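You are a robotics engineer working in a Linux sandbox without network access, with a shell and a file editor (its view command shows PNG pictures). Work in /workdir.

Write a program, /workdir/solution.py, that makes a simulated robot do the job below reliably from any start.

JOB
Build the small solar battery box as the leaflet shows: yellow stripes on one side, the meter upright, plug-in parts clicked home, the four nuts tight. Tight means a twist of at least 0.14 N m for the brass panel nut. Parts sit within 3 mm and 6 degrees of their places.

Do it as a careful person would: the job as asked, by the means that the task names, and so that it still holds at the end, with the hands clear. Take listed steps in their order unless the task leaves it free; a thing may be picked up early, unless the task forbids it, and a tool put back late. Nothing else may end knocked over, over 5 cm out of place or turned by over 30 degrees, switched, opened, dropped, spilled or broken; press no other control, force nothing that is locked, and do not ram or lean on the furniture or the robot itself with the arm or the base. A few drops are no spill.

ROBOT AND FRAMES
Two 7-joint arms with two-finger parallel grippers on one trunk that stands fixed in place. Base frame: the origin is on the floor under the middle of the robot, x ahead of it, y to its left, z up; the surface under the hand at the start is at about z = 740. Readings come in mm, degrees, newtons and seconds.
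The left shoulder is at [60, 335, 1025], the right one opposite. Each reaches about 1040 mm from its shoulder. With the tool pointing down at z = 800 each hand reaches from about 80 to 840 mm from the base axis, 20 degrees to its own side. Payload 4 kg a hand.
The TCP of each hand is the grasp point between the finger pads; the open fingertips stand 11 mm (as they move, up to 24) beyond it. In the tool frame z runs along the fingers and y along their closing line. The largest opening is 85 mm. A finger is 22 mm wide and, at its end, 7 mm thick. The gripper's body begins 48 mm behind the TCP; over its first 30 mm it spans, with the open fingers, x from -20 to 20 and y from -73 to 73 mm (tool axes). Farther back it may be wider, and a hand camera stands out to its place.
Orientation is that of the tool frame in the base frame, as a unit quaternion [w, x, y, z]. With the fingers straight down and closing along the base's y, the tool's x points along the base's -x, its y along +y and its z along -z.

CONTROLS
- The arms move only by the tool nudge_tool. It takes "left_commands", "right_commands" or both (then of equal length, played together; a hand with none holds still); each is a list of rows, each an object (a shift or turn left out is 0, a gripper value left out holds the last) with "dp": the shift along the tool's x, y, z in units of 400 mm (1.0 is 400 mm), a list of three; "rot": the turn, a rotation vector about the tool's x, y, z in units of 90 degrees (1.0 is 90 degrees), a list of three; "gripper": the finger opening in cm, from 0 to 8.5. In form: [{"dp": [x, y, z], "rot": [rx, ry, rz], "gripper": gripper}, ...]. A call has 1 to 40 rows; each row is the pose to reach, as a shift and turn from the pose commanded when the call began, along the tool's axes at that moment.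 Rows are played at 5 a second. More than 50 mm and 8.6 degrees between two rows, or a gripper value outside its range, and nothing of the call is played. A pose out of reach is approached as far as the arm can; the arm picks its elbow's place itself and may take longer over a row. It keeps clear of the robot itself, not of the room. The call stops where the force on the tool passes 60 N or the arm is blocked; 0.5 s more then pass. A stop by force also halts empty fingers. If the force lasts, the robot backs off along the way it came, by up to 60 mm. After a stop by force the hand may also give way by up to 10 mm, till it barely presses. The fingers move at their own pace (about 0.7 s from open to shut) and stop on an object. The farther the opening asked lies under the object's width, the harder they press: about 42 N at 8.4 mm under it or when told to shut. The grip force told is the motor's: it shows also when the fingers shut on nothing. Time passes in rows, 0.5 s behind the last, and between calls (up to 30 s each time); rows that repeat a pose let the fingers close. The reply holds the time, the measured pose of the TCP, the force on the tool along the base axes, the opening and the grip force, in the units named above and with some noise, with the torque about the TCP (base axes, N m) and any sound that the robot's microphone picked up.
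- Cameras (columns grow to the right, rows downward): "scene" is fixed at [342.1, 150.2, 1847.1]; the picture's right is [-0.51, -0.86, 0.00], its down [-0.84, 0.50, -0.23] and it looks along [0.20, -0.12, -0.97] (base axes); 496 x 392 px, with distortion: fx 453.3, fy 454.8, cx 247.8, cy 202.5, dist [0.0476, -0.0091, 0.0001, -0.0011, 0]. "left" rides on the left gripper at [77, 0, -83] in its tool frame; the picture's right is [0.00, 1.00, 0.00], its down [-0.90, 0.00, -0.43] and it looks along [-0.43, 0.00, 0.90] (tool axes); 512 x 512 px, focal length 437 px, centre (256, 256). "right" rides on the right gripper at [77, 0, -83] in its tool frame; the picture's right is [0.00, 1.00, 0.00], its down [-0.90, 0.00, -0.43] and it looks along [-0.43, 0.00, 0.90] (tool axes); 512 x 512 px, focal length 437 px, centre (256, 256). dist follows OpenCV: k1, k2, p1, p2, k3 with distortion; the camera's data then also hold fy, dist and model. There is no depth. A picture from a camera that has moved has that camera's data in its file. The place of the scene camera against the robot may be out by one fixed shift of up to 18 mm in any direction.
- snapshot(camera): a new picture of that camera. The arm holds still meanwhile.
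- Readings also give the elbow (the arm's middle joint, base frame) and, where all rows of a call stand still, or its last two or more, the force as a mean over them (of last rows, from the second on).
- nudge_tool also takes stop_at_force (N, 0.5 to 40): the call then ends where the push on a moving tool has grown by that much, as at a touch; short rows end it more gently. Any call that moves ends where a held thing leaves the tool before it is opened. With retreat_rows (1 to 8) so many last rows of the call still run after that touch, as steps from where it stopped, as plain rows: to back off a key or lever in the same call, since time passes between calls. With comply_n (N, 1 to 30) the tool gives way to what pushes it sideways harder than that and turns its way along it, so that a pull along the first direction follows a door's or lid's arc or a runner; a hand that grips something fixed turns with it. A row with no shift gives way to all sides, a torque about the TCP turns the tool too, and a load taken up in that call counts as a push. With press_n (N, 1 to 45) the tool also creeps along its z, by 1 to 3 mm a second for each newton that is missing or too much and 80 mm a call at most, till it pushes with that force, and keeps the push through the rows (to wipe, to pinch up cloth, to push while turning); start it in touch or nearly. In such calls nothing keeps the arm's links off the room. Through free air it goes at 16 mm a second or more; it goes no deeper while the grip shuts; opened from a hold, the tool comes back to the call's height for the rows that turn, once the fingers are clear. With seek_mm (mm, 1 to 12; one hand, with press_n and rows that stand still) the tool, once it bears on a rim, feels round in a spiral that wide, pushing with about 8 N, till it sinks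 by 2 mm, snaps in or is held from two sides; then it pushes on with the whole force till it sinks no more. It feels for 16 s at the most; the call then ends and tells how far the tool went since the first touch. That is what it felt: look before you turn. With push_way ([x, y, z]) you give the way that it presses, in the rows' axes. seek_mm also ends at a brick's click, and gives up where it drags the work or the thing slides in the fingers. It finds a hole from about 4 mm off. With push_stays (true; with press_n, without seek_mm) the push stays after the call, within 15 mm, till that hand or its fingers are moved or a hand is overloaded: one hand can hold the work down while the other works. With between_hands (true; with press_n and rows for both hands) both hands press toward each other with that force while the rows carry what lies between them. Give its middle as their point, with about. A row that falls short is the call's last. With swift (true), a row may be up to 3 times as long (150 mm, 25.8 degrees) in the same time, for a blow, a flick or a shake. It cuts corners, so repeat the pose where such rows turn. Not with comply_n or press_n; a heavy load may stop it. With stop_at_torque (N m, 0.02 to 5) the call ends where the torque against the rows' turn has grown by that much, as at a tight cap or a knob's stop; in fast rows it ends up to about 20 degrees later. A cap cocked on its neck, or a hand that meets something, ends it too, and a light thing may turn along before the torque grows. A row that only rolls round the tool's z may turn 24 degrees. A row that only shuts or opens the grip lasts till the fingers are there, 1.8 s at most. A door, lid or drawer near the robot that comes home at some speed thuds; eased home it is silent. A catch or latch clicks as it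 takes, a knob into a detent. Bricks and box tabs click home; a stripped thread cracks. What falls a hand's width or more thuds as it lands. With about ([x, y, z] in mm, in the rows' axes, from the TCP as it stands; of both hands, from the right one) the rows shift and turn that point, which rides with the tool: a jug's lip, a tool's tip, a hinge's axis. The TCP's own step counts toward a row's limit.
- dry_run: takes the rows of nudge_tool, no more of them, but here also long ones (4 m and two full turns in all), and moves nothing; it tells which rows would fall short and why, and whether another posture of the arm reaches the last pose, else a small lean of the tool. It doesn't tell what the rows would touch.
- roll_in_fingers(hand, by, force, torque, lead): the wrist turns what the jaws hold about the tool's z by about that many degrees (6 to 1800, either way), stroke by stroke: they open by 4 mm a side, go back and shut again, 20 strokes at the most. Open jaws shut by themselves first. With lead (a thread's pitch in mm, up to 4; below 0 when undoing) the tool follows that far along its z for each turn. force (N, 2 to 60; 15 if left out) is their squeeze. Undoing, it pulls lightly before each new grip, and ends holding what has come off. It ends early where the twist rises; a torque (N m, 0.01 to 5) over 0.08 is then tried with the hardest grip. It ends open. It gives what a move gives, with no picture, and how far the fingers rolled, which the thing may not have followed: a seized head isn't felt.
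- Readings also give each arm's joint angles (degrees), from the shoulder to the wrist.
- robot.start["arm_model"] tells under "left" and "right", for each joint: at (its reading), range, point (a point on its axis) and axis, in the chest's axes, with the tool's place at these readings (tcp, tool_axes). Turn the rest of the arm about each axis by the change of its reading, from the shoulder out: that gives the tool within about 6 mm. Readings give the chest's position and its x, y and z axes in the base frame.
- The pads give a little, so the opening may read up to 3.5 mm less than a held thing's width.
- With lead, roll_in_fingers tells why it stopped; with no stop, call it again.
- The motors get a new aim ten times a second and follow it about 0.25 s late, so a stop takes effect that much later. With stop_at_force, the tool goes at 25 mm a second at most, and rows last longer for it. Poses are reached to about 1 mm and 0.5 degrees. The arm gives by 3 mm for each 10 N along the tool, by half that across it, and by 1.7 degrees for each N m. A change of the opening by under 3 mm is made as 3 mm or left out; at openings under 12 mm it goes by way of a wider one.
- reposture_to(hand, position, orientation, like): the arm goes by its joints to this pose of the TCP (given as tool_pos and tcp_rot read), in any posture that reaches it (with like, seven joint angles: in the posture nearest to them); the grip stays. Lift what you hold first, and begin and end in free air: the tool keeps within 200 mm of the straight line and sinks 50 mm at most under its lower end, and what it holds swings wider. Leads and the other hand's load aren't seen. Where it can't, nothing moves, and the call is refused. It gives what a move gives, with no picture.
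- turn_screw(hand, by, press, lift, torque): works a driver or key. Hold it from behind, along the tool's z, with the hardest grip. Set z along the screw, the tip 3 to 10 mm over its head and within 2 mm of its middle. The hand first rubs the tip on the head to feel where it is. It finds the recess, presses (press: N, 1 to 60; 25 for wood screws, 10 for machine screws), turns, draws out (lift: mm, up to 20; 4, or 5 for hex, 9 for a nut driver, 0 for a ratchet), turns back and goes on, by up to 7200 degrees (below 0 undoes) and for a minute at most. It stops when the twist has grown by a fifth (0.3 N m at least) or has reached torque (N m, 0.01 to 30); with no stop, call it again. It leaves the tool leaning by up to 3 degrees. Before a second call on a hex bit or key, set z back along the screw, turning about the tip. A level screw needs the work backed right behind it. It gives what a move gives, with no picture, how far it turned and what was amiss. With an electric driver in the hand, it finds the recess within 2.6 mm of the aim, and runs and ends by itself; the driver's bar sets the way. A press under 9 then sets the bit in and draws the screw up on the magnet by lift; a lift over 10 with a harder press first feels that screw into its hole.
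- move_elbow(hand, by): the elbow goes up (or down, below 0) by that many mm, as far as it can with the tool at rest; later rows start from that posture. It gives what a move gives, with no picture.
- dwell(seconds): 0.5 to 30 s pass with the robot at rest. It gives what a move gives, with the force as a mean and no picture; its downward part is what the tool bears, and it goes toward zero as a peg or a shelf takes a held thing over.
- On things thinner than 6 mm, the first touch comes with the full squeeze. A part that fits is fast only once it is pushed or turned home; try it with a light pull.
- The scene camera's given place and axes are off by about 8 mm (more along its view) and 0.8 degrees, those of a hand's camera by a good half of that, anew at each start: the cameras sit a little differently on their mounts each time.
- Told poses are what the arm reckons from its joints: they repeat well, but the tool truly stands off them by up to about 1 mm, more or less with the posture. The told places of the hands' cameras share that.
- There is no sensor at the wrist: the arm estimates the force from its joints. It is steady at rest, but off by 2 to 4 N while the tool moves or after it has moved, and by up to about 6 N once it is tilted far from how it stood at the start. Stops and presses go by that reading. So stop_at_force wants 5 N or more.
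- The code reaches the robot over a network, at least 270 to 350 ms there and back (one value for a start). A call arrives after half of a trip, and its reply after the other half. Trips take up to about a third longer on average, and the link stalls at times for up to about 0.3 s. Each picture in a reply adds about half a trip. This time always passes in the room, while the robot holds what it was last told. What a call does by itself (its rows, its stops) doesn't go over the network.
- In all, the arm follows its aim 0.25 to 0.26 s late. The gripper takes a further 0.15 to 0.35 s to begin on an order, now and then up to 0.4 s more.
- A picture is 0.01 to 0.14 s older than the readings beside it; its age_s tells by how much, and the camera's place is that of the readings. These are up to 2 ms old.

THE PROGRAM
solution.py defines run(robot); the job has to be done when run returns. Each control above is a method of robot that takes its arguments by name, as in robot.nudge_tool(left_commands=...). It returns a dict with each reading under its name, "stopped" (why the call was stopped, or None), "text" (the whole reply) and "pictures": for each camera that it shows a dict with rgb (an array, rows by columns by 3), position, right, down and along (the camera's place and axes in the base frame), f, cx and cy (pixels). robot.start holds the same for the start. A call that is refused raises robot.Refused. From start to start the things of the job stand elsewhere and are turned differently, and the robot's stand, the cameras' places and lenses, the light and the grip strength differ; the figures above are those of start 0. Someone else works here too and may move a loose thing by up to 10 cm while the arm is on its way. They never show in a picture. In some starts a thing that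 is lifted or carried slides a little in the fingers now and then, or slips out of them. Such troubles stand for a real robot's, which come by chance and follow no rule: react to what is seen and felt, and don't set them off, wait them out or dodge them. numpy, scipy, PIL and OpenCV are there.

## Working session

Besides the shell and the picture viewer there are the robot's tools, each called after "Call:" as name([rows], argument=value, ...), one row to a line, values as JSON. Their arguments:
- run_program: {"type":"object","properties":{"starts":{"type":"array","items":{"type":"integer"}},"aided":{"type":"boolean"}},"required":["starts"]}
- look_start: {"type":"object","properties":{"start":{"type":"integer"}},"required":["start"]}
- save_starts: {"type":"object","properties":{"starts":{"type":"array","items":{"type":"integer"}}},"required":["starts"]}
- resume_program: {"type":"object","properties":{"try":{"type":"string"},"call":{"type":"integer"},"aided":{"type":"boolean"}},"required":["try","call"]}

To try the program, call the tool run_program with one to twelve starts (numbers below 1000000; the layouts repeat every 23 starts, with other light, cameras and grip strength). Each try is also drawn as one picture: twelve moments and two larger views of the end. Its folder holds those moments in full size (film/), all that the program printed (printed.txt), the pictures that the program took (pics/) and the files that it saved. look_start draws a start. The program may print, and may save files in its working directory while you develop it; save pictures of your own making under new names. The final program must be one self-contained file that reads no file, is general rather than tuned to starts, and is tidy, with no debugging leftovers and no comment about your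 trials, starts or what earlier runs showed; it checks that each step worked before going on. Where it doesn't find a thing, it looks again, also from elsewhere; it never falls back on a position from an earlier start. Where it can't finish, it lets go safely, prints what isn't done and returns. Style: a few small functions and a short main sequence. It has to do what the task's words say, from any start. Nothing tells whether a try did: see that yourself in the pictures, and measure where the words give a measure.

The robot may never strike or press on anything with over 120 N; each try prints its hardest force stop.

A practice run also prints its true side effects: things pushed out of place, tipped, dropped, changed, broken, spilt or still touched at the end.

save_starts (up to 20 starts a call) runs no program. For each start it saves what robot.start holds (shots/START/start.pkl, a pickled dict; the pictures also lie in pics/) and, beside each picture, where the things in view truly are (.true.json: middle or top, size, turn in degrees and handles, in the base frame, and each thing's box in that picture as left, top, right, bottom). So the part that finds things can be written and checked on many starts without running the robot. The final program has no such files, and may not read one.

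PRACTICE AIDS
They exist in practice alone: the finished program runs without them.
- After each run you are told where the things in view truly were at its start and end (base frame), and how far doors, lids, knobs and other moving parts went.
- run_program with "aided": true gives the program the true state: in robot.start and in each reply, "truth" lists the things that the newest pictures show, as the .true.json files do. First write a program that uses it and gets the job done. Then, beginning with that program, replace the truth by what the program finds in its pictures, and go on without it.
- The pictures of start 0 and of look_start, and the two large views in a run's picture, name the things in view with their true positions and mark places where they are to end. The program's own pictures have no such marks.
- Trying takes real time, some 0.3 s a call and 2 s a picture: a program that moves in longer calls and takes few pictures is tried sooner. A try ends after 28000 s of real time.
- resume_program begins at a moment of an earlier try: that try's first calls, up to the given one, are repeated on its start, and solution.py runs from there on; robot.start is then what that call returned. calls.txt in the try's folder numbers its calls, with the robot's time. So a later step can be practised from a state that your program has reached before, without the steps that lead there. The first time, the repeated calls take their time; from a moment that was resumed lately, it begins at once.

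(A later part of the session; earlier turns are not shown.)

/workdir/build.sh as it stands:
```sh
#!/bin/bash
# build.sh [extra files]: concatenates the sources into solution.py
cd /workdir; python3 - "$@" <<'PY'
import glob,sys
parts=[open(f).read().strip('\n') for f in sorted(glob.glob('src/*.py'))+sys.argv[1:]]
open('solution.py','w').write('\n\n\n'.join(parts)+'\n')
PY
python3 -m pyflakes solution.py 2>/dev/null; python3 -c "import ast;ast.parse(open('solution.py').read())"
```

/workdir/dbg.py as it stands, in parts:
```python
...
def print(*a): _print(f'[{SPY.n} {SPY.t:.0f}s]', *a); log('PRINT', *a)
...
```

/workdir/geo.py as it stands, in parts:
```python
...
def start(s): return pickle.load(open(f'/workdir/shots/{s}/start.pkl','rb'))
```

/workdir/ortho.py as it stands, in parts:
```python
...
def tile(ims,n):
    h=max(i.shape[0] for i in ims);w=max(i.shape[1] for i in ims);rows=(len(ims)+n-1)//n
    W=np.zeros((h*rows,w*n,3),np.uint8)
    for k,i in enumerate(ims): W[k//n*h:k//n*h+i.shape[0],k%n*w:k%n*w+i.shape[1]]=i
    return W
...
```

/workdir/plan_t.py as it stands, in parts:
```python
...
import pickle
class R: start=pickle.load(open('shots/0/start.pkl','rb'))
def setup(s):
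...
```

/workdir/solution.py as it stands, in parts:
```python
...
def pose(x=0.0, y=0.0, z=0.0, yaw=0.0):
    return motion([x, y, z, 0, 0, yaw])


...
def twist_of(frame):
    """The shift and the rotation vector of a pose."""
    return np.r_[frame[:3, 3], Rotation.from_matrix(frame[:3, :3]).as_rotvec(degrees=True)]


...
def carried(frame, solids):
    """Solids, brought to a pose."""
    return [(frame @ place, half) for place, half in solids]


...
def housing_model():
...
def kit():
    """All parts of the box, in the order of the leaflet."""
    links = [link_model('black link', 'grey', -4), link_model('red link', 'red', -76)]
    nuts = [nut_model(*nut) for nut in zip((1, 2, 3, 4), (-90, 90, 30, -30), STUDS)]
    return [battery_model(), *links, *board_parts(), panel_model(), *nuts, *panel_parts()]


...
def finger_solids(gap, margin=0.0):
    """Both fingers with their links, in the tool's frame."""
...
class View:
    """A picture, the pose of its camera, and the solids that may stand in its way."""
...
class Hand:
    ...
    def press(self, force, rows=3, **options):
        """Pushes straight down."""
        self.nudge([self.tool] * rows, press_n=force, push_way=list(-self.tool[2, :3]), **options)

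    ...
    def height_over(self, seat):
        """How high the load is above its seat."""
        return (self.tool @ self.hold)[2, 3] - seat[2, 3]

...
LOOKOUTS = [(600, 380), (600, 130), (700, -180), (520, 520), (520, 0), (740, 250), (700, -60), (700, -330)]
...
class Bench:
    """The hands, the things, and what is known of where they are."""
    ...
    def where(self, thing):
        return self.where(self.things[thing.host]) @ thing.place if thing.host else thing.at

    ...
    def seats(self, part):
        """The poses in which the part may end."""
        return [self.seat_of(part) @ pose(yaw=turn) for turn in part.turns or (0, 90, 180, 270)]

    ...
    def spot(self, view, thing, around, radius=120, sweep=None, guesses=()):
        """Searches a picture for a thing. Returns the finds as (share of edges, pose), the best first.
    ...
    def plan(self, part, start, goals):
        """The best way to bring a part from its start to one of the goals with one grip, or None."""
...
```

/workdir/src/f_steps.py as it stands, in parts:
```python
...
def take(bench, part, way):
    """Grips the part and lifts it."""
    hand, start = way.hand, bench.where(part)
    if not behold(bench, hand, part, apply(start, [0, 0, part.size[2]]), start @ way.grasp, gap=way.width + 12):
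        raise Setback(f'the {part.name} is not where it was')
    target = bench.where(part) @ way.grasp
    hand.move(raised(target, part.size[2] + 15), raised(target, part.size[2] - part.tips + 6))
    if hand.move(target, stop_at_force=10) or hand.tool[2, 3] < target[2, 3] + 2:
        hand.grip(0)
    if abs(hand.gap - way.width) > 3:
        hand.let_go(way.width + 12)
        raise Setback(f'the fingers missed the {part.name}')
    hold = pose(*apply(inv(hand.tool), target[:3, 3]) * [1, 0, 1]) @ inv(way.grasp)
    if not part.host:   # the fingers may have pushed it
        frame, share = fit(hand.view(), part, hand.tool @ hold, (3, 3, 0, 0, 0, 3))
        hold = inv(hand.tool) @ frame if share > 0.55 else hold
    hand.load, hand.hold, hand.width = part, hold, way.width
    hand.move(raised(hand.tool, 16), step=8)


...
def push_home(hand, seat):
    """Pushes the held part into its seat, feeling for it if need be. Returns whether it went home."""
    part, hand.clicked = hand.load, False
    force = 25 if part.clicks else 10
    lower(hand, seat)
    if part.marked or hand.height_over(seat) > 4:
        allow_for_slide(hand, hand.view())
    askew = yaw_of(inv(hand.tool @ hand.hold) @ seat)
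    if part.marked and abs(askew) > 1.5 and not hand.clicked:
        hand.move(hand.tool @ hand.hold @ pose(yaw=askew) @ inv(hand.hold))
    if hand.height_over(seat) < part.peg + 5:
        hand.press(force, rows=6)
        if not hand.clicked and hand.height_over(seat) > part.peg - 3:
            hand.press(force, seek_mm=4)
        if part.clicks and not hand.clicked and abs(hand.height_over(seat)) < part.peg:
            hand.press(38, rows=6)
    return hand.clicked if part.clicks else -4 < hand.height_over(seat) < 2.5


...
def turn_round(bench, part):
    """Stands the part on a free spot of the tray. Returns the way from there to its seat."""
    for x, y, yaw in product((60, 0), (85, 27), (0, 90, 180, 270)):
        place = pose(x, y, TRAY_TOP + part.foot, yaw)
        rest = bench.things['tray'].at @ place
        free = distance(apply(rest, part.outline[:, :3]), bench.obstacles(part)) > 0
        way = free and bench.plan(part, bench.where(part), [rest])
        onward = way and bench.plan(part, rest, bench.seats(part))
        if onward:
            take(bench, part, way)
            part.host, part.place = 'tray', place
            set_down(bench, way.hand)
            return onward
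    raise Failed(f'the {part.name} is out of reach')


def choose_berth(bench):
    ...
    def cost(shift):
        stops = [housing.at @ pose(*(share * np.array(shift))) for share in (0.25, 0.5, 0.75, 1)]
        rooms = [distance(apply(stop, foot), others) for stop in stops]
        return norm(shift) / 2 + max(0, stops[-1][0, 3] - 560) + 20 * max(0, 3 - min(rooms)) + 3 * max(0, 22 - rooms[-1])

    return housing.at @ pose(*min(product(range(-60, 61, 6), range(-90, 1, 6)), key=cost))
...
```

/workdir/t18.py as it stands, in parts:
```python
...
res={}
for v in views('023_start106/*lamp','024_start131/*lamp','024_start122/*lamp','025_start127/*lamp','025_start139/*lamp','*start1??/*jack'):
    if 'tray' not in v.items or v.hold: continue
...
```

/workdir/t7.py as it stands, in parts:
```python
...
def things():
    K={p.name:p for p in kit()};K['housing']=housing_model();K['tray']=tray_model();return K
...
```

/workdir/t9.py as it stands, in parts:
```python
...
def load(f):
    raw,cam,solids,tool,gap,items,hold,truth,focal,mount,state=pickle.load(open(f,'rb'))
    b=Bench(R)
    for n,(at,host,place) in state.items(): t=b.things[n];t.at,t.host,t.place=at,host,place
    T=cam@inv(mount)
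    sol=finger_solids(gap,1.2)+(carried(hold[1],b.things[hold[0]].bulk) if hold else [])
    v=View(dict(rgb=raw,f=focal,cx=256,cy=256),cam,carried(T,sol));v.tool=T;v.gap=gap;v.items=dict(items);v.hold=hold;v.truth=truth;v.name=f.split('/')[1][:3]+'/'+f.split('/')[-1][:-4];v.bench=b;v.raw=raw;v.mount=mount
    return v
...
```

```bash
cd /workdir && python3 - <<'E'
def sub(f,a,b):
    s=open(f).read(); assert s.count(a)==1,(f,a,s.count(a)); open(f,'w').write(s.replace(a,b))
F='src/f_steps.py'
sub(F,"            return onward\n","            return bench.plan(part, bench.where(part), bench.seats(part)) or onward\n")
sub(F,'''        return norm(shift) / 2 + max(0, stops[-1][0, 3] - 560) + 20 * max(0, 3 - min(rooms)) + 3 * max(0, 22 - rooms[-1])
''','''        too_far = max(0, stops[-1][0, 3] - 560)
        return norm(shift) / 2 + too_far + 20 * max(0, 3 - min(rooms)) + 3 * max(0, 22 - rooms[-1])
''')
sub(F,'''    if not part.host:   # the fingers may have pushed it''','''    if not part.host:   # nothing kept it in place while the fingers shut''')
sub(F,'''        hand.press(force, rows=6)
        if not hand.clicked and hand.height_over(seat) > part.peg - 3:
''','''        hand.press(force, rows=6)
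        if not hand.clicked and hand.height_over(seat) > part.peg - 3:   # it bears on the rim of its socket
''')
sub(F,'''    if hand.height_over(seat) < part.peg + 5:
''','''    if hand.height_over(seat) < part.peg + 5:   # any higher, and it lies on something else
''')
E
./build.sh; cat > t20.py <<'E'
import glob,pickle,numpy as np,sys,types
def mod(d):
    m=types.ModuleType(d);sys.modules[d]=m;exec('\n'.join(open(f).read() for f in sorted(glob.glob(d+'/*.py'))),m.__dict__);return m
O,N=mod('src_v4'),mod('src')
for a,b in zip(O.kit()+[O.housing_model()],N.kit()+[N.housing_model()]):
    for k,v in vars(a).items():
        w=getattr(b,k)
        if pickle.dumps(v)!=pickle.dumps(w) and repr(v)!=repr(w): print('DIFF',a.name,k)
        if isinstance(v,np.ndarray) and not np.allclose(v,w): print('DIFF',a.name,k)
class R: start=pickle.load(open('shots/0/start.pkl','rb'))
def mk(M,f):
    raw,cam,solids,tool,gap,items,hold,truth,focal,mount,state=pickle.load(open(f,'rb'))
    b=M.Bench(R)
    for n,(at,host,place) in state.items(): t=b.things[n];t.at,t.host,t.place=at,host,place
    return b,M.View(dict(rgb=raw,f=focal,cx=256,cy=256),cam,M.carried(cam@np.linalg.inv(mount),M.finger_solids(gap,1.2)))
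np.set_printoptions(precision=1,suppress=True)
for r in ('025_start139','024_start122','023_start106'):
  for k,(x,y) in enumerate(N.LOOKOUTS[:3]):
    f=f'runs/{r}/00{k+1}_.pkl'
    bo,vo=mk(O,f);bn,vn=mk(N,f)
    for n in ('housing','tray','battery','black link','red link','panel'):
        so,fo=bo.spot(vo,bo.things[n],np.array([x,y,740.]),220);sn,fn=bn.spot(vn,bn.things[n],N.pose(x,y,740),220,180)[0]
        if max(so,sn)>.6: print(r[-3:],k,n,round(so,2),round(sn,2),N.twist_of(np.linalg.inv(fo)@fn)[[0,1,5]])
  for f in sorted(glob.glob(f'runs/{r}/0*.pkl'))[3::3]:
    bo,vo=mk(O,f);bn,vn=mk(N,f);n=f.split('/')[-1][4:-4].replace('_',' ')
    if not n: continue
    po,pn=bo.things[n],bn.things[n];bo.busy=bo.hands[0];bn.busy=bn.hands[0]
    wo=bo.plan(po,bo.where(po),bo.seats(po));wn=bn.plan(pn,bn.where(pn),bn.seats(pn))
    if (wo is None)!=(wn is None) or wo and not(np.allclose(wo.grasp,wn.grasp) and wo.hand.side==wn.hand.side and np.allclose(wo.goal,wn.goal)): print('PLAN DIFF',f)
E
time python3 t20.py; python3 - <<'E'
import ast,re
src=open('/workdir/solution.py').read();t=ast.parse(src)
names=[n.name for n in ast.walk(t) if isinstance(n,(ast.FunctionDef,ast.ClassDef))]+[x.id for n in t.body if isinstance(n,ast.Assign) for tg in n.targets for x in ast.walk(tg) if isinstance(x,ast.Name)]+[a.asname or a.name for n in t.body if isinstance(n,(ast.Import,ast.ImportFrom)) for a in n.names]
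print('unused',[n for n in names if len(re.findall(r'\b'+re.escape(n)+r'\b',src))<2])
import builtins,symtable
g={s.get_name() for s in symtable.symtable(src,'s','exec').get_symbols() if s.is_assigned() or s.is_imported() or s.is_namespace()}
def walk(tb):
    for s in tb.get_symbols():
        if s.is_global() and s.get_name() not in g and not hasattr(builtins,s.get_name()): print('undefined',tb.get_name(),s.get_name())
    for c in tb.get_children(): walk(c)
walk(symtable.symtable(src,'s','exec'))
print(max(map(len,src.split('\n'))))
E
```

```text
DIFF housing bulk
139 0 battery 0.97 0.97 [-0. -0. -0.]
139 0 black link 1.0 1.0 [ 0. -0.  0.]
139 0 panel 0.97 0.97 [-0.  0.  0.]
139 1 housing 0.97 0.97 [-0. -0.  0.]
139 1 black link 0.63 0.63 [ 0. -0.  0.]
139 1 red link 0.77 0.77 [  0.   0. 180.]
139 1 panel 0.97 0.97 [-0. -0.  0.]
139 2 housing 1.0 1.0 [ 0.  0. -0.]
139 2 tray 0.97 0.97 [0. 0. 0.]
139 2 black link 0.77 0.78 [-0.   0.1  0.1]
122 0 battery 1.0 1.0 [-0. -0.  0.]
122 0 black link 0.67 0.67 [ -0.   -0.  179.9]
122 0 panel 0.98 0.98 [-0. -0. -0.]
122 1 housing 0.97 0.97 [0. 0. 0.]
122 1 black link 1.0 1.0 [0. 0. 0.]
122 1 red link 1.0 1.0 [   0.    0. -180.]
122 1 panel 0.99 0.99 [ 0. -0. -0.]
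122 2 tray 0.97 0.97 [ 0.  0. -0.]
122 2 black link 0.72 0.72 [ 0. -0. -0.]
106 0 battery 0.95 0.95 [-0.  0.  0.]
106 0 black link 1.0 1.0 [-0.  0.  0.]
106 0 red link 0.98 0.98 [  0.  -0. 180.]
106 0 panel 0.96 0.96 [0. 0. 0.]
106 1 housing 0.97 0.97 [-0.  0.  0.]
106 1 black link 0.91 0.89 [0. 0. 0.]
106 1 red link 1.0 1.0 [  -0.   -0. -180.]
106 2 tray 0.95 0.95 [ 0. -0.  0.]
unused ['run']
120
real	6m17.589s
user	8m1.269s
sys	0m8.571s
```

```bash
cd /workdir && ./build.sh && cp solution.py final_v5.py && cp -r src src_v5
```

```text
(no output)
```

Call:
run_program(starts=[233,249])

```text
start 233: the program ran to its end; ended at 1598 s after 396 calls; force stops 0; side effects: none; picture: runs/028_start233/film.png
truly, at the start (base frame, mm): green project housing middle [663.0, 86.0, 785.0], turned -78.0 degrees; small lead battery middle [473.0, 389.0, 769.0], turned -78.0 degrees; green top panel middle [621.0, 351.0, 757.0], turned -79.0 degrees; red terminal link middle [494.0, 177.0, 747.0], turned 152.0 degrees; black terminal link middle [485.0, 235.0, 747.0], turned 135.0 degrees; plug-in charge controller middle [677.0, -109.0, 768.0], turned -77.0 degrees; cut-off relay middle [780.0, -270.0, 766.0], turned -77.0 degrees; purple blade fuse middle [645.0, -219.0, 764.0], turned -77.0 degrees; orange blade fuse middle [617.0, -103.0, 764.0], turned -77.0 degrees; brass panel nut middle [565.0, -115.0, 765.0], turned -77.0 degrees; brass panel nut middle [579.0, -174.0, 765.0], turned -77.0 degrees; brass panel nut middle [593.0, -232.0, 765.0], turned -77.0 degrees; brass panel nut middle [607.0, -290.0, 765.0], turned -77.0 degrees; round volt meter middle [734.0, -80.0, 757.0], turned -77.0 degrees; teal usb insert middle [751.0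, -148.0, 757.0], turned -77.0 degrees; red rocker insert middle [766.0, -213.0, 759.0], turned -77.0 degrees
truly, at the end (base frame, mm): green project housing middle [576.0, 92.0, 785.0], turned -79.0 degrees; small lead battery middle [584.0, 135.0, 774.0], turned -79.0 degrees; green top panel middle [576.0, 92.0, 833.0], turned -79.0 degrees; plug-in charge controller middle [623.0, 41.0, 780.0], turned -78.0 degrees; brass panel nut middle [612.0, 199.0, 827.0], turned -114.0 degrees; brass panel nut middle [501.0, 176.0, 827.0], turned -116.0 degrees; brass panel nut middle [651.0, 9.0, 827.0], turned -117.0 degrees; brass panel nut middle [539.0, -14.0, 827.0], turned -111.0 degrees; round volt meter middle [611.0, 142.0, 820.0], turned -78.0 degrees; teal usb insert middle [629.0, 56.0, 820.0], turned -79.0 degrees; red rocker insert middle [620.0, 98.0, 821.0], turned -79.0 degrees; yellow jack insert middle [529.0, 124.0, 820.0], turned -78.0 degrees; black jack insert middle [540.0, 69.0, 820.0], turned 11.0 degrees; white jack insert middle [548.0, 32.0, 820.0], turned -79.0 degrees; green pilot lens middle [593.0, 29.0, 821.0], turned 11.0 degrees; blue pilot lens middle [599.0, 2.0, 821.0], turned -78.0 degrees
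The battery box is built.

start 249: the program ran to its end; ended at 1630 s after 410 calls; force stops 0; side effects: none; picture: runs/028_start249/film.png
truly, at the start (base frame, mm): green project housing middle [698.0, 121.0, 785.0], turned -78.0 degrees; small lead battery middle [509.0, 424.0, 769.0], turned -78.0 degrees; green top panel middle [651.0, 376.0, 757.0], turned -74.0 degrees; red terminal link middle [470.0, 348.0, 747.0], turned 36.0 degrees; black terminal link middle [526.0, 232.0, 747.0], turned 115.0 degrees; plug-in charge controller middle [724.0, -58.0, 768.0], turned -76.0 degrees; cut-off relay middle [829.0, -217.0, 766.0], turned -76.0 degrees; purple blade fuse middle [695.0, -169.0, 764.0], turned -76.0 degrees; orange blade fuse middle [665.0, -52.0, 764.0], turned -76.0 degrees; brass panel nut middle [613.0, -65.0, 765.0], turned -76.0 degrees; brass panel nut middle [628.0, -124.0, 765.0], turned -76.0 degrees; brass panel nut middle [642.0, -182.0, 765.0], turned -76.0 degrees; brass panel nut middle [657.0, -240.0, 765.0], turned -76.0 degrees; round volt meter middle [782.0, -28.0, 757.0], turned -76.0 degrees; teal usb insert middle [799.0, -96.0, 757.0], turned -76.0 degrees; red rocker insert middle [815.0, -161.0, 759.0], turned -76.0 degrees
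truly, at the end (base frame, mm): green project housing middle [612.0, 110.0, 785.0], turned -78.0 degrees; small lead battery middle [620.0, 152.0, 774.0], turned -78.0 degrees; green top panel middle [613.0, 109.0, 833.0], turned -78.0 degrees; brass panel nut middle [648.0, 216.0, 827.0], turned -113.0 degrees; brass panel nut middle [537.0, 193.0, 827.0], turned -24.0 degrees; brass panel nut middle [688.0, 26.0, 827.0], turned -114.0 degrees; brass panel nut middle [577.0, 3.0, 827.0], turned -109.0 degrees; round volt meter middle [647.0, 159.0, 820.0], turned -78.0 degrees; teal usb insert middle [665.0, 73.0, 820.0], turned -77.0 degrees; red rocker insert middle [656.0, 115.0, 821.0], turned -78.0 degrees; yellow jack insert middle [565.0, 140.0, 820.0], turned -98.0 degrees; black jack insert middle [577.0, 85.0, 820.0], turned 12.0 degrees; white jack insert middle [585.0, 48.0, 820.0], turned -78.0 degrees; green pilot lens middle [630.0, 45.0, 821.0], turned 11.0 degrees; blue pilot lens middle [636.0, 19.0, 821.0], turned -52.0 degrees; yellow patch lead middle [724.0, -455.0, 743.0]
The battery box is built.
```

```bash
cd /workdir; cmp solution.py final_v5.py && echo same
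```

```text
same
```

View /workdir/runs/028_start249/film.png

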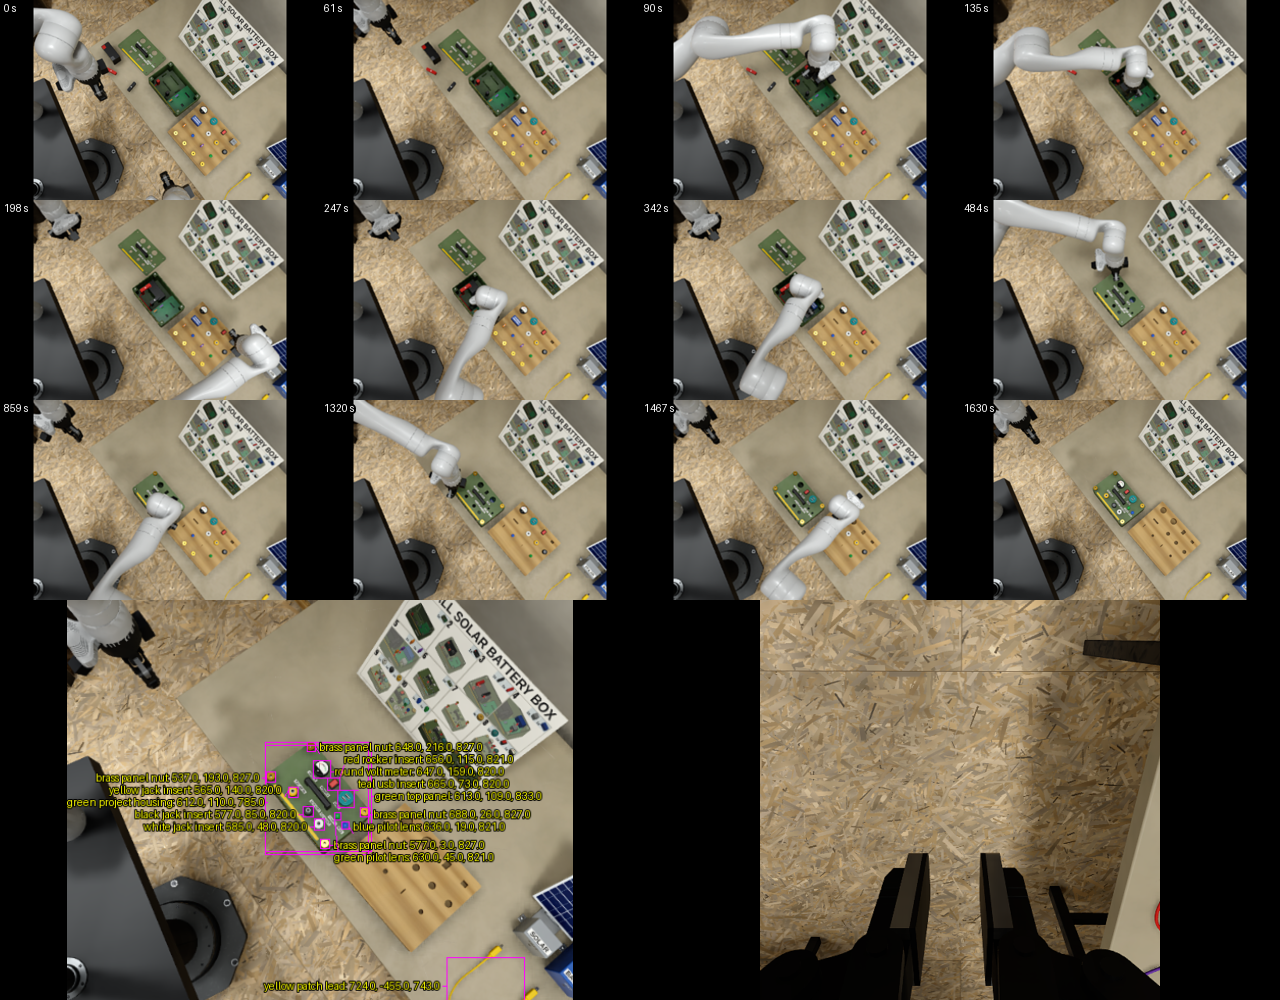

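Call:
run_program(starts=[234,236,238,239])

```text
start 234: the program ran to its end; ended at 1635 s after 407 calls; force stops 0; side effects: none; picture: runs/029_start234/film.png
truly, at the start (base frame, mm): green project housing middle [663.0, 86.0, 785.0], turned -78.0 degrees; small lead battery middle [481.0, 364.0, 769.0], turned -84.0 degrees; green top panel middle [610.0, 348.0, 757.0], turned -79.0 degrees; red terminal link middle [491.0, 177.0, 747.0], turned 43.0 degrees; black terminal link middle [480.0, 258.0, 747.0], turned 42.0 degrees; plug-in charge controller middle [698.0, -91.0, 768.0], turned -78.0 degrees; cut-off relay middle [798.0, -254.0, 766.0], turned -78.0 degrees; purple blade fuse middle [665.0, -201.0, 764.0], turned -78.0 degrees; orange blade fuse middle [639.0, -83.0, 764.0], turned -78.0 degrees; brass panel nut middle [586.0, -95.0, 765.0], turned -78.0 degrees; brass panel nut middle [599.0, -153.0, 765.0], turned -78.0 degrees; brass panel nut middle [612.0, -212.0, 765.0], turned -78.0 degrees; brass panel nut middle [624.0, -271.0, 765.0], turned -78.0 degrees; round volt meter middle [757.0, -63.0, 757.0], turned -78.0 degrees; teal usb insert middle [771.0, -132.0, 757.0], turned -78.0 degrees; red rocker insert middle [785.0, -197.0, 759.0], turned -78.0 degrees
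truly, at the end (base frame, mm): green project housing middle [575.0, 92.0, 785.0], turned -79.0 degrees; small lead battery middle [583.0, 134.0, 774.0], turned -79.0 degrees; green top panel middle [575.0, 91.0, 833.0], turned -79.0 degrees; brass panel nut middle [612.0, 198.0, 827.0], turned -117.0 degrees; brass panel nut middle [500.0, 176.0, 827.0], turned -118.0 degrees; brass panel nut middle [649.0, 7.0, 827.0], turned -118.0 degrees; yellow jack insert middle [528.0, 122.0, 820.0], turned -79.0 degrees; yellow patch lead middle [689.0, -491.0, 743.0]
The battery box is built.

start 236: the program ran to its end; ended at 1609 s after 417 calls; force stops 0; side effects: none; picture: runs/029_start236/film.png
truly, at the start (base frame, mm): green project housing middle [663.0, 86.0, 785.0], turned -78.0 degrees; small lead battery middle [473.0, 389.0, 769.0], turned -78.0 degrees; green top panel middle [620.0, 347.0, 757.0], turned -78.0 degrees; red terminal link middle [482.0, 229.0, 747.0], turned -55.0 degrees; black terminal link middle [517.0, 187.0, 747.0], turned -142.0 degrees; plug-in charge controller middle [707.0, -88.0, 768.0], turned -82.0 degrees; cut-off relay middle [795.0, -257.0, 766.0], turned -82.0 degrees; purple blade fuse middle [666.0, -195.0, 764.0], turned -82.0 degrees; orange blade fuse middle [649.0, -77.0, 764.0], turned -82.0 degrees; brass panel nut middle [595.0, -84.0, 765.0], turned -82.0 degrees; brass panel nut middle [604.0, -144.0, 765.0], turned -82.0 degrees; brass panel nut middle [612.0, -203.0, 765.0], turned -82.0 degrees; brass panel nut middle [621.0, -262.0, 765.0], turned -82.0 degrees; round volt meter middle [767.0, -64.0, 757.0], turned -82.0 degrees; teal usb insert middle [777.0, -134.0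, 757.0], turned -82.0 degrees; red rocker insert middle [787.0, -200.0, 759.0], turned -82.0 degrees
truly, at the end (base frame, mm): green project housing middle [574.0, 87.0, 785.0], turned -78.0 degrees; small lead battery middle [582.0, 129.0, 774.0], turned -78.0 degrees; green top panel middle [574.0, 87.0, 833.0], turned -78.0 degrees; plug-in charge controller middle [622.0, 35.0, 780.0], turned -78.0 degrees; brass panel nut middle [611.0, 193.0, 827.0], turned -115.0 degrees; brass panel nut middle [499.0, 170.0, 827.0], turned -117.0 degrees; brass panel nut middle [650.0, 3.0, 827.0], turned -117.0 degrees; brass panel nut middle [538.0, -20.0, 827.0], turned -113.0 degrees; round volt meter middle [609.0, 137.0, 820.0], turned -78.0 degrees; teal usb insert middle [627.0, 51.0, 820.0], turned -79.0 degrees; red rocker insert middle [618.0, 93.0, 821.0], turned -78.0 degrees; yellow jack insert middle [527.0, 118.0, 820.0], turned -78.0 degrees; black jack insert middle [539.0, 63.0, 820.0], turned 12.0 degrees; white jack insert middle [546.0, 26.0, 820.0], turned -78.0 degrees; green pilot lens middle [592.0, 23.0, 821.0], turned 12.0 degrees; blue pilot lens middle [598.0, -3.0, 821.0], turned -78.0 degrees
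the fingers missed the black link; trying again
the black link is not where it was; trying again
The battery box is built.

start 238: the program ran to its end; ended at 1650 s after 407 calls; force stops 0; side effects: none; picture: runs/029_start238/film.png
truly, at the start (base frame, mm): green project housing middle [663.0, 86.0, 785.0], turned -78.0 degrees; small lead battery middle [469.0, 446.0, 769.0], turned -147.0 degrees; green top panel middle [620.0, 347.0, 757.0], turned -78.0 degrees; red terminal link middle [492.0, 271.0, 747.0], turned -92.0 degrees; black terminal link middle [530.0, 202.0, 747.0], turned -108.0 degrees; plug-in charge controller middle [701.0, -96.0, 768.0], turned -72.0 degrees; cut-off relay middle [817.0, -247.0, 766.0], turned -72.0 degrees; purple blade fuse middle [679.0, -208.0, 764.0], turned -72.0 degrees; orange blade fuse middle [642.0, -94.0, 764.0], turned -72.0 degrees; brass panel nut middle [591.0, -111.0, 765.0], turned -72.0 degrees; brass panel nut middle [609.0, -168.0, 765.0], turned -72.0 degrees; brass panel nut middle [628.0, -225.0, 765.0], turned -72.0 degrees; brass panel nut middle [647.0, -282.0, 765.0], turned -72.0 degrees; round volt meter middle [757.0, -62.0, 757.0], turned -72.0 degrees; teal usb insert middle [778.0, -129.0, 757.0], turned -72.0 degrees; red rocker insert middle [799.0, -192.0, 759.0], turned -72.0 degrees
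truly, at the end (base frame, mm): green project housing middle [573.0, 87.0, 785.0], turned -79.0 degrees; green top panel middle [573.0, 87.0, 833.0], turned -79.0 degrees; brass panel nut middle [610.0, 193.0, 827.0], turned -118.0 degrees; brass panel nut middle [498.0, 171.0, 827.0], turned -118.0 degrees; brass panel nut middle [648.0, 3.0, 827.0], turned -118.0 degrees; brass panel nut middle [536.0, -19.0, 827.0], turned -113.0 degrees; round volt meter middle [609.0, 136.0, 820.0], turned -78.0 degrees; teal usb insert middle [625.0, 50.0, 820.0], turned -79.0 degrees; red rocker insert middle [617.0, 92.0, 821.0], turned -79.0 degrees; yellow jack insert middle [526.0, 118.0, 820.0], turned -79.0 degrees; black jack insert middle [537.0, 63.0, 820.0], turned 11.0 degrees; white jack insert middle [544.0, 26.0, 820.0], turned -61.0 degrees; green pilot lens middle [590.0, 23.0, 821.0], turned 11.0 degrees; blue pilot lens middle [595.0, -4.0, 821.0], turned -80.0 degrees; yellow patch lead middle [689.0, -491.0, 743.0]
The battery box is built.

start 239: the program ran to its end; ended at 1666 s after 421 calls; force stops 0; side effects: none; picture: runs/029_start239/film.png
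truly, at the start (base frame, mm): green project housing middle [663.0, 157.0, 785.0], turned -78.0 degrees; green top panel middle [613.0, 410.0, 757.0], turned -78.0 degrees; red terminal link middle [478.0, 335.0, 747.0], turned -123.0 degrees; black terminal link middle [523.0, 266.0, 747.0], turned 21.0 degrees; plug-in charge controller middle [686.0, -37.0, 768.0], turned -74.0 degrees; cut-off relay middle [796.0, -193.0, 766.0], turned -74.0 degrees; purple blade fuse middle [659.0, -149.0, 764.0], turned -74.0 degrees; orange blade fuse middle [626.0, -34.0, 764.0], turned -74.0 degrees; brass panel nut middle [574.0, -49.0, 765.0], turned -74.0 degrees; brass panel nut middle [591.0, -106.0, 765.0], turned -74.0 degrees; brass panel nut middle [608.0, -164.0, 765.0], turned -74.0 degrees; brass panel nut middle [624.0, -222.0, 765.0], turned -74.0 degrees; round volt meter middle [742.0, -5.0, 757.0], turned -74.0 degrees; teal usb insert middle [761.0, -73.0, 757.0], turned -74.0 degrees; red rocker insert middle [780.0, -137.0, 759.0], turned -74.0 degrees; yellow jack insert middle [727.0, -165.0, 758.0], turned -74.0 degrees
truly, at the end (base frame, mm): green project housing middle [576.0, 150.0, 785.0], turned -78.0 degrees; small lead battery middle [584.0, 193.0, 774.0], turned -78.0 degrees; green top panel middle [576.0, 150.0, 833.0], turned -78.0 degrees; purple blade fuse middle [578.0, 110.0, 776.0], turned -78.0 degrees; brass panel nut middle [612.0, 257.0, 827.0], turned -119.0 degrees; brass panel nut middle [500.0, 234.0, 827.0], turned -117.0 degrees; brass panel nut middle [651.0, 67.0, 827.0], turned -118.0 degrees; brass panel nut middle [539.0, 44.0, 827.0], turned -116.0 degrees; round volt meter middle [611.0, 200.0, 820.0],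 turned -79.0 degrees; teal usb insert middle [628.0, 113.0, 820.0], turned -77.0 degrees; red rocker insert middle [620.0, 155.0, 821.0], turned -78.0 degrees; yellow jack insert middle [529.0, 181.0, 820.0], turned -56.0 degrees; black jack insert middle [540.0, 126.0, 820.0], turned 12.0 degrees; white jack insert middle [548.0, 89.0, 820.0], turned -78.0 degrees; green pilot lens middle [593.0, 86.0, 821.0], turned 12.0 degrees; blue pilot lens middle [599.0, 59.0, 821.0], turned -79.0 degrees
the battery slipped out of the fingers; trying again
The battery box is built.
```

```bash
cd /workdir; ls runs/029_start234/pics | tail -6; ls runs/029_start234/film
```

```text
438_right.json
438_right.png
446_right.json
446_right.png
452_right.json
452_right.png
00_0s.png
01_53s.png
02_83s.png
03_125s.png
04_190s.png
05_240s.png
06_339s.png
07_474s.png
08_808s.png
09_1240s.png
10_1398s.png
11_1635s.png
```

View /workdir/runs/029_start234/film.png

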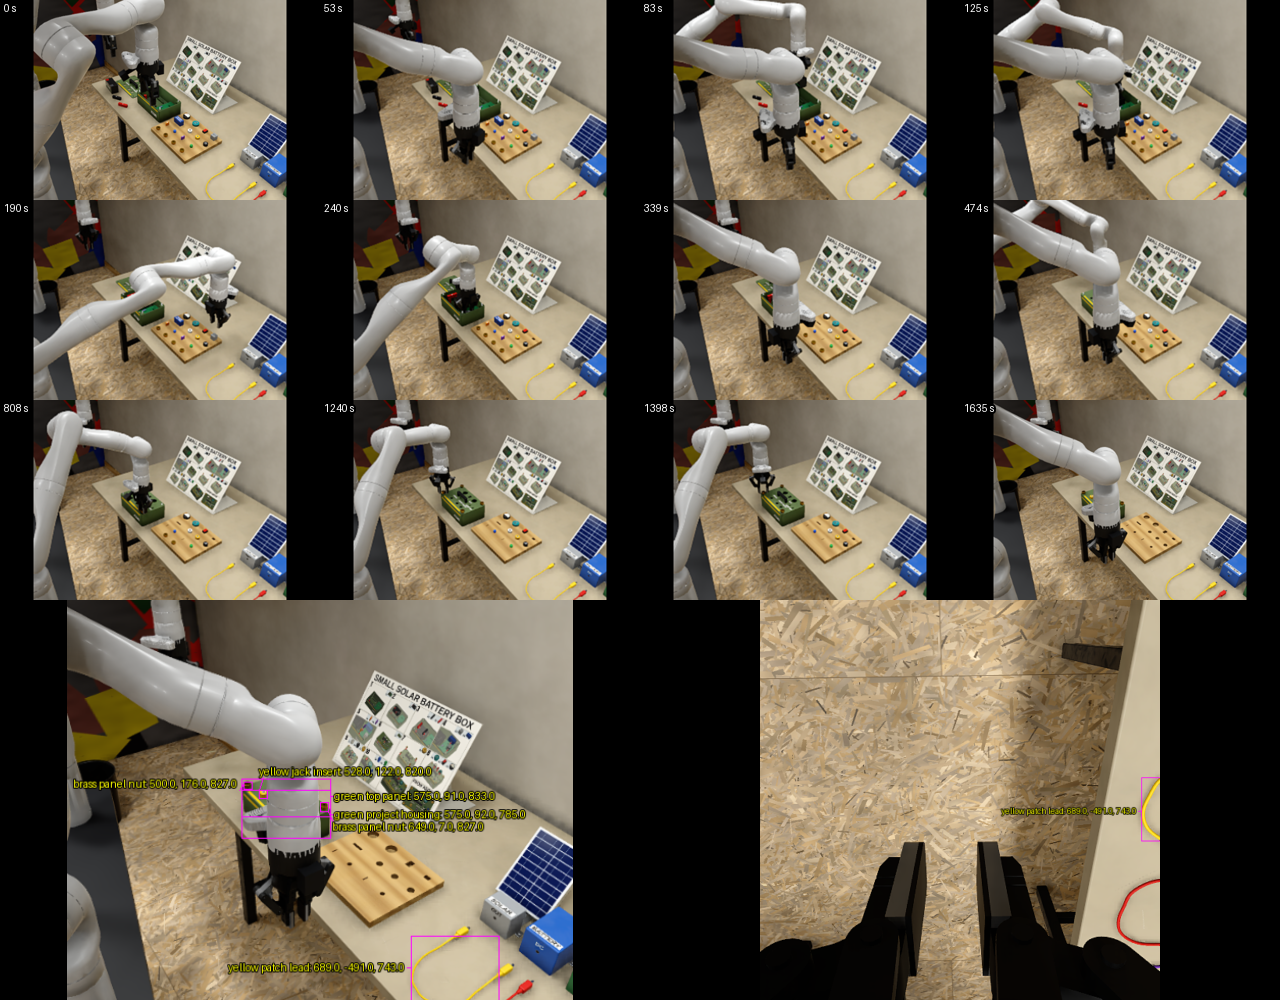

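```bash
cd /workdir && cat > last.py <<'E'
import cv2,glob,sys,numpy as np
from ortho import tile
fs=sorted(glob.glob(f'runs/{sys.argv[1]}/pics/*.png'));ims=[]
for k in sys.argv[2:]:
    im=cv2.imread(fs[int(k)]);im=(255*(im/255.)**.8).astype(np.uint8);im=cv2.resize(im,(760,760),interpolation=cv2.INTER_CUBIC);cv2.putText(im,fs[int(k)].split('/')[-1],(4,14),0,.5,(0,255,255));ims.append(im)
cv2.imwrite('pics/m.png',tile(ims,2))
E
python3 last.py 029_start234 -3 -1
```

```text
(no output)
```

View /workdir/pics/m.png

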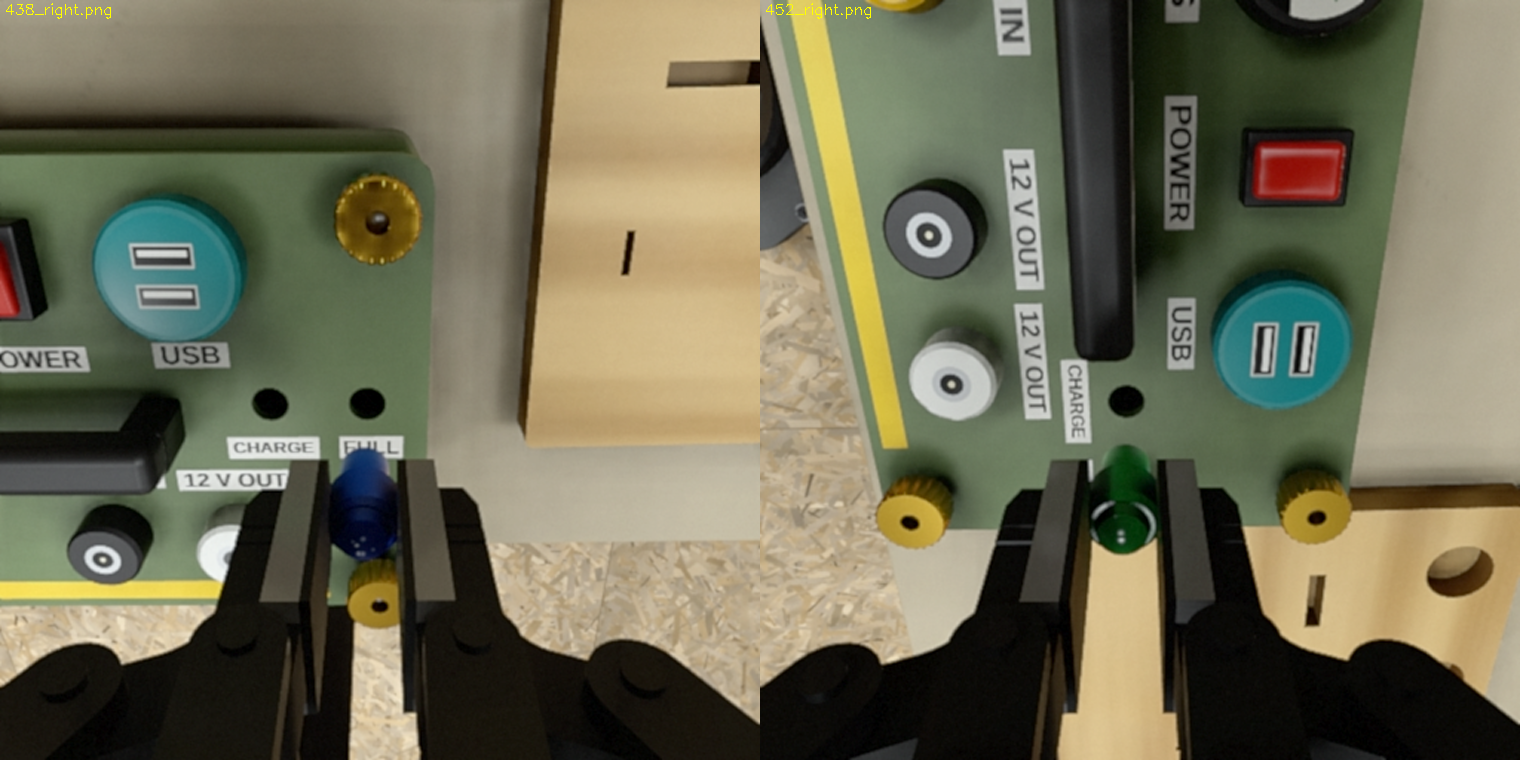

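```bash
cd /workdir && python3 last.py 029_start234 -5 -9
```

```text
(no output)
```

View /workdir/pics/m.png

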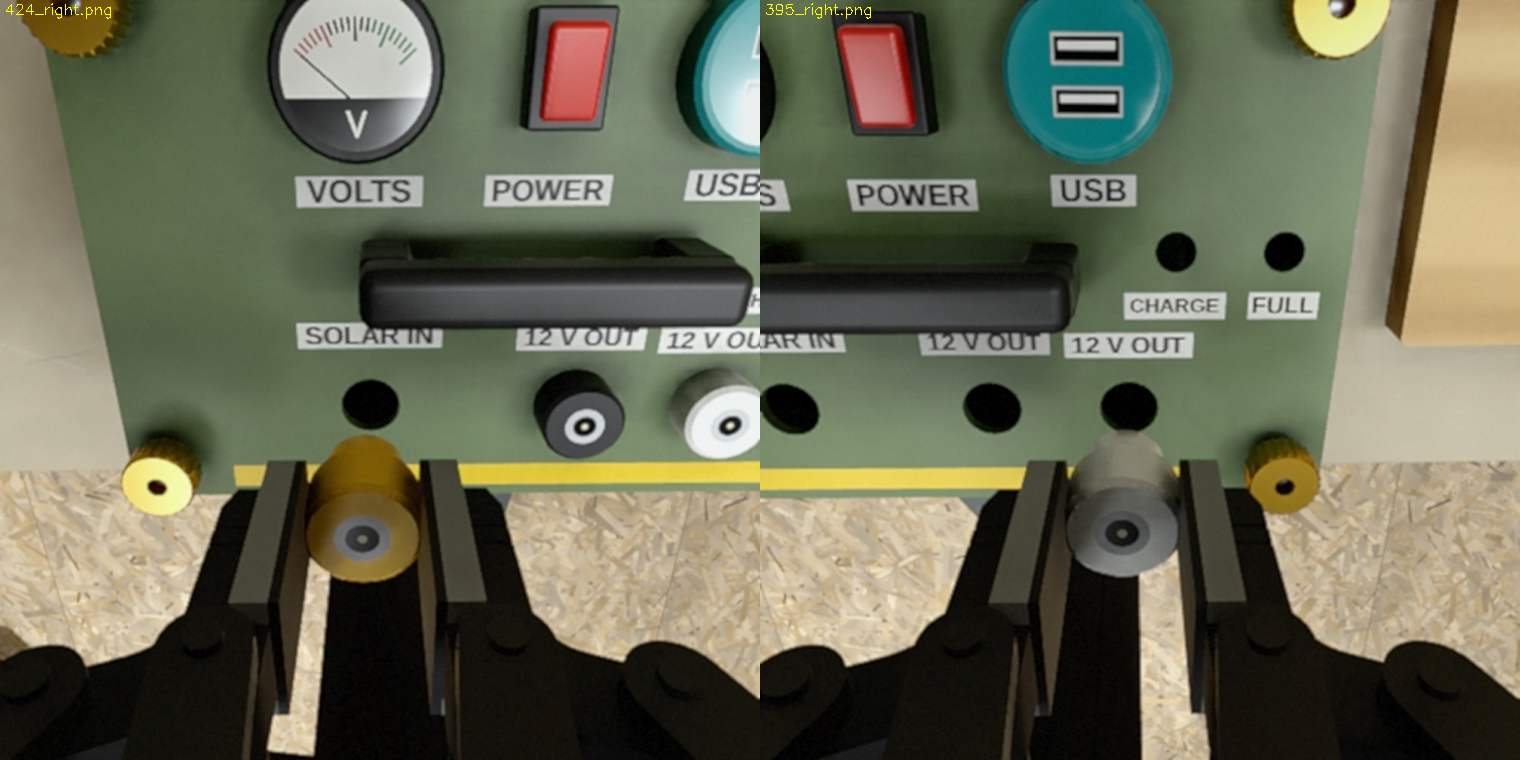

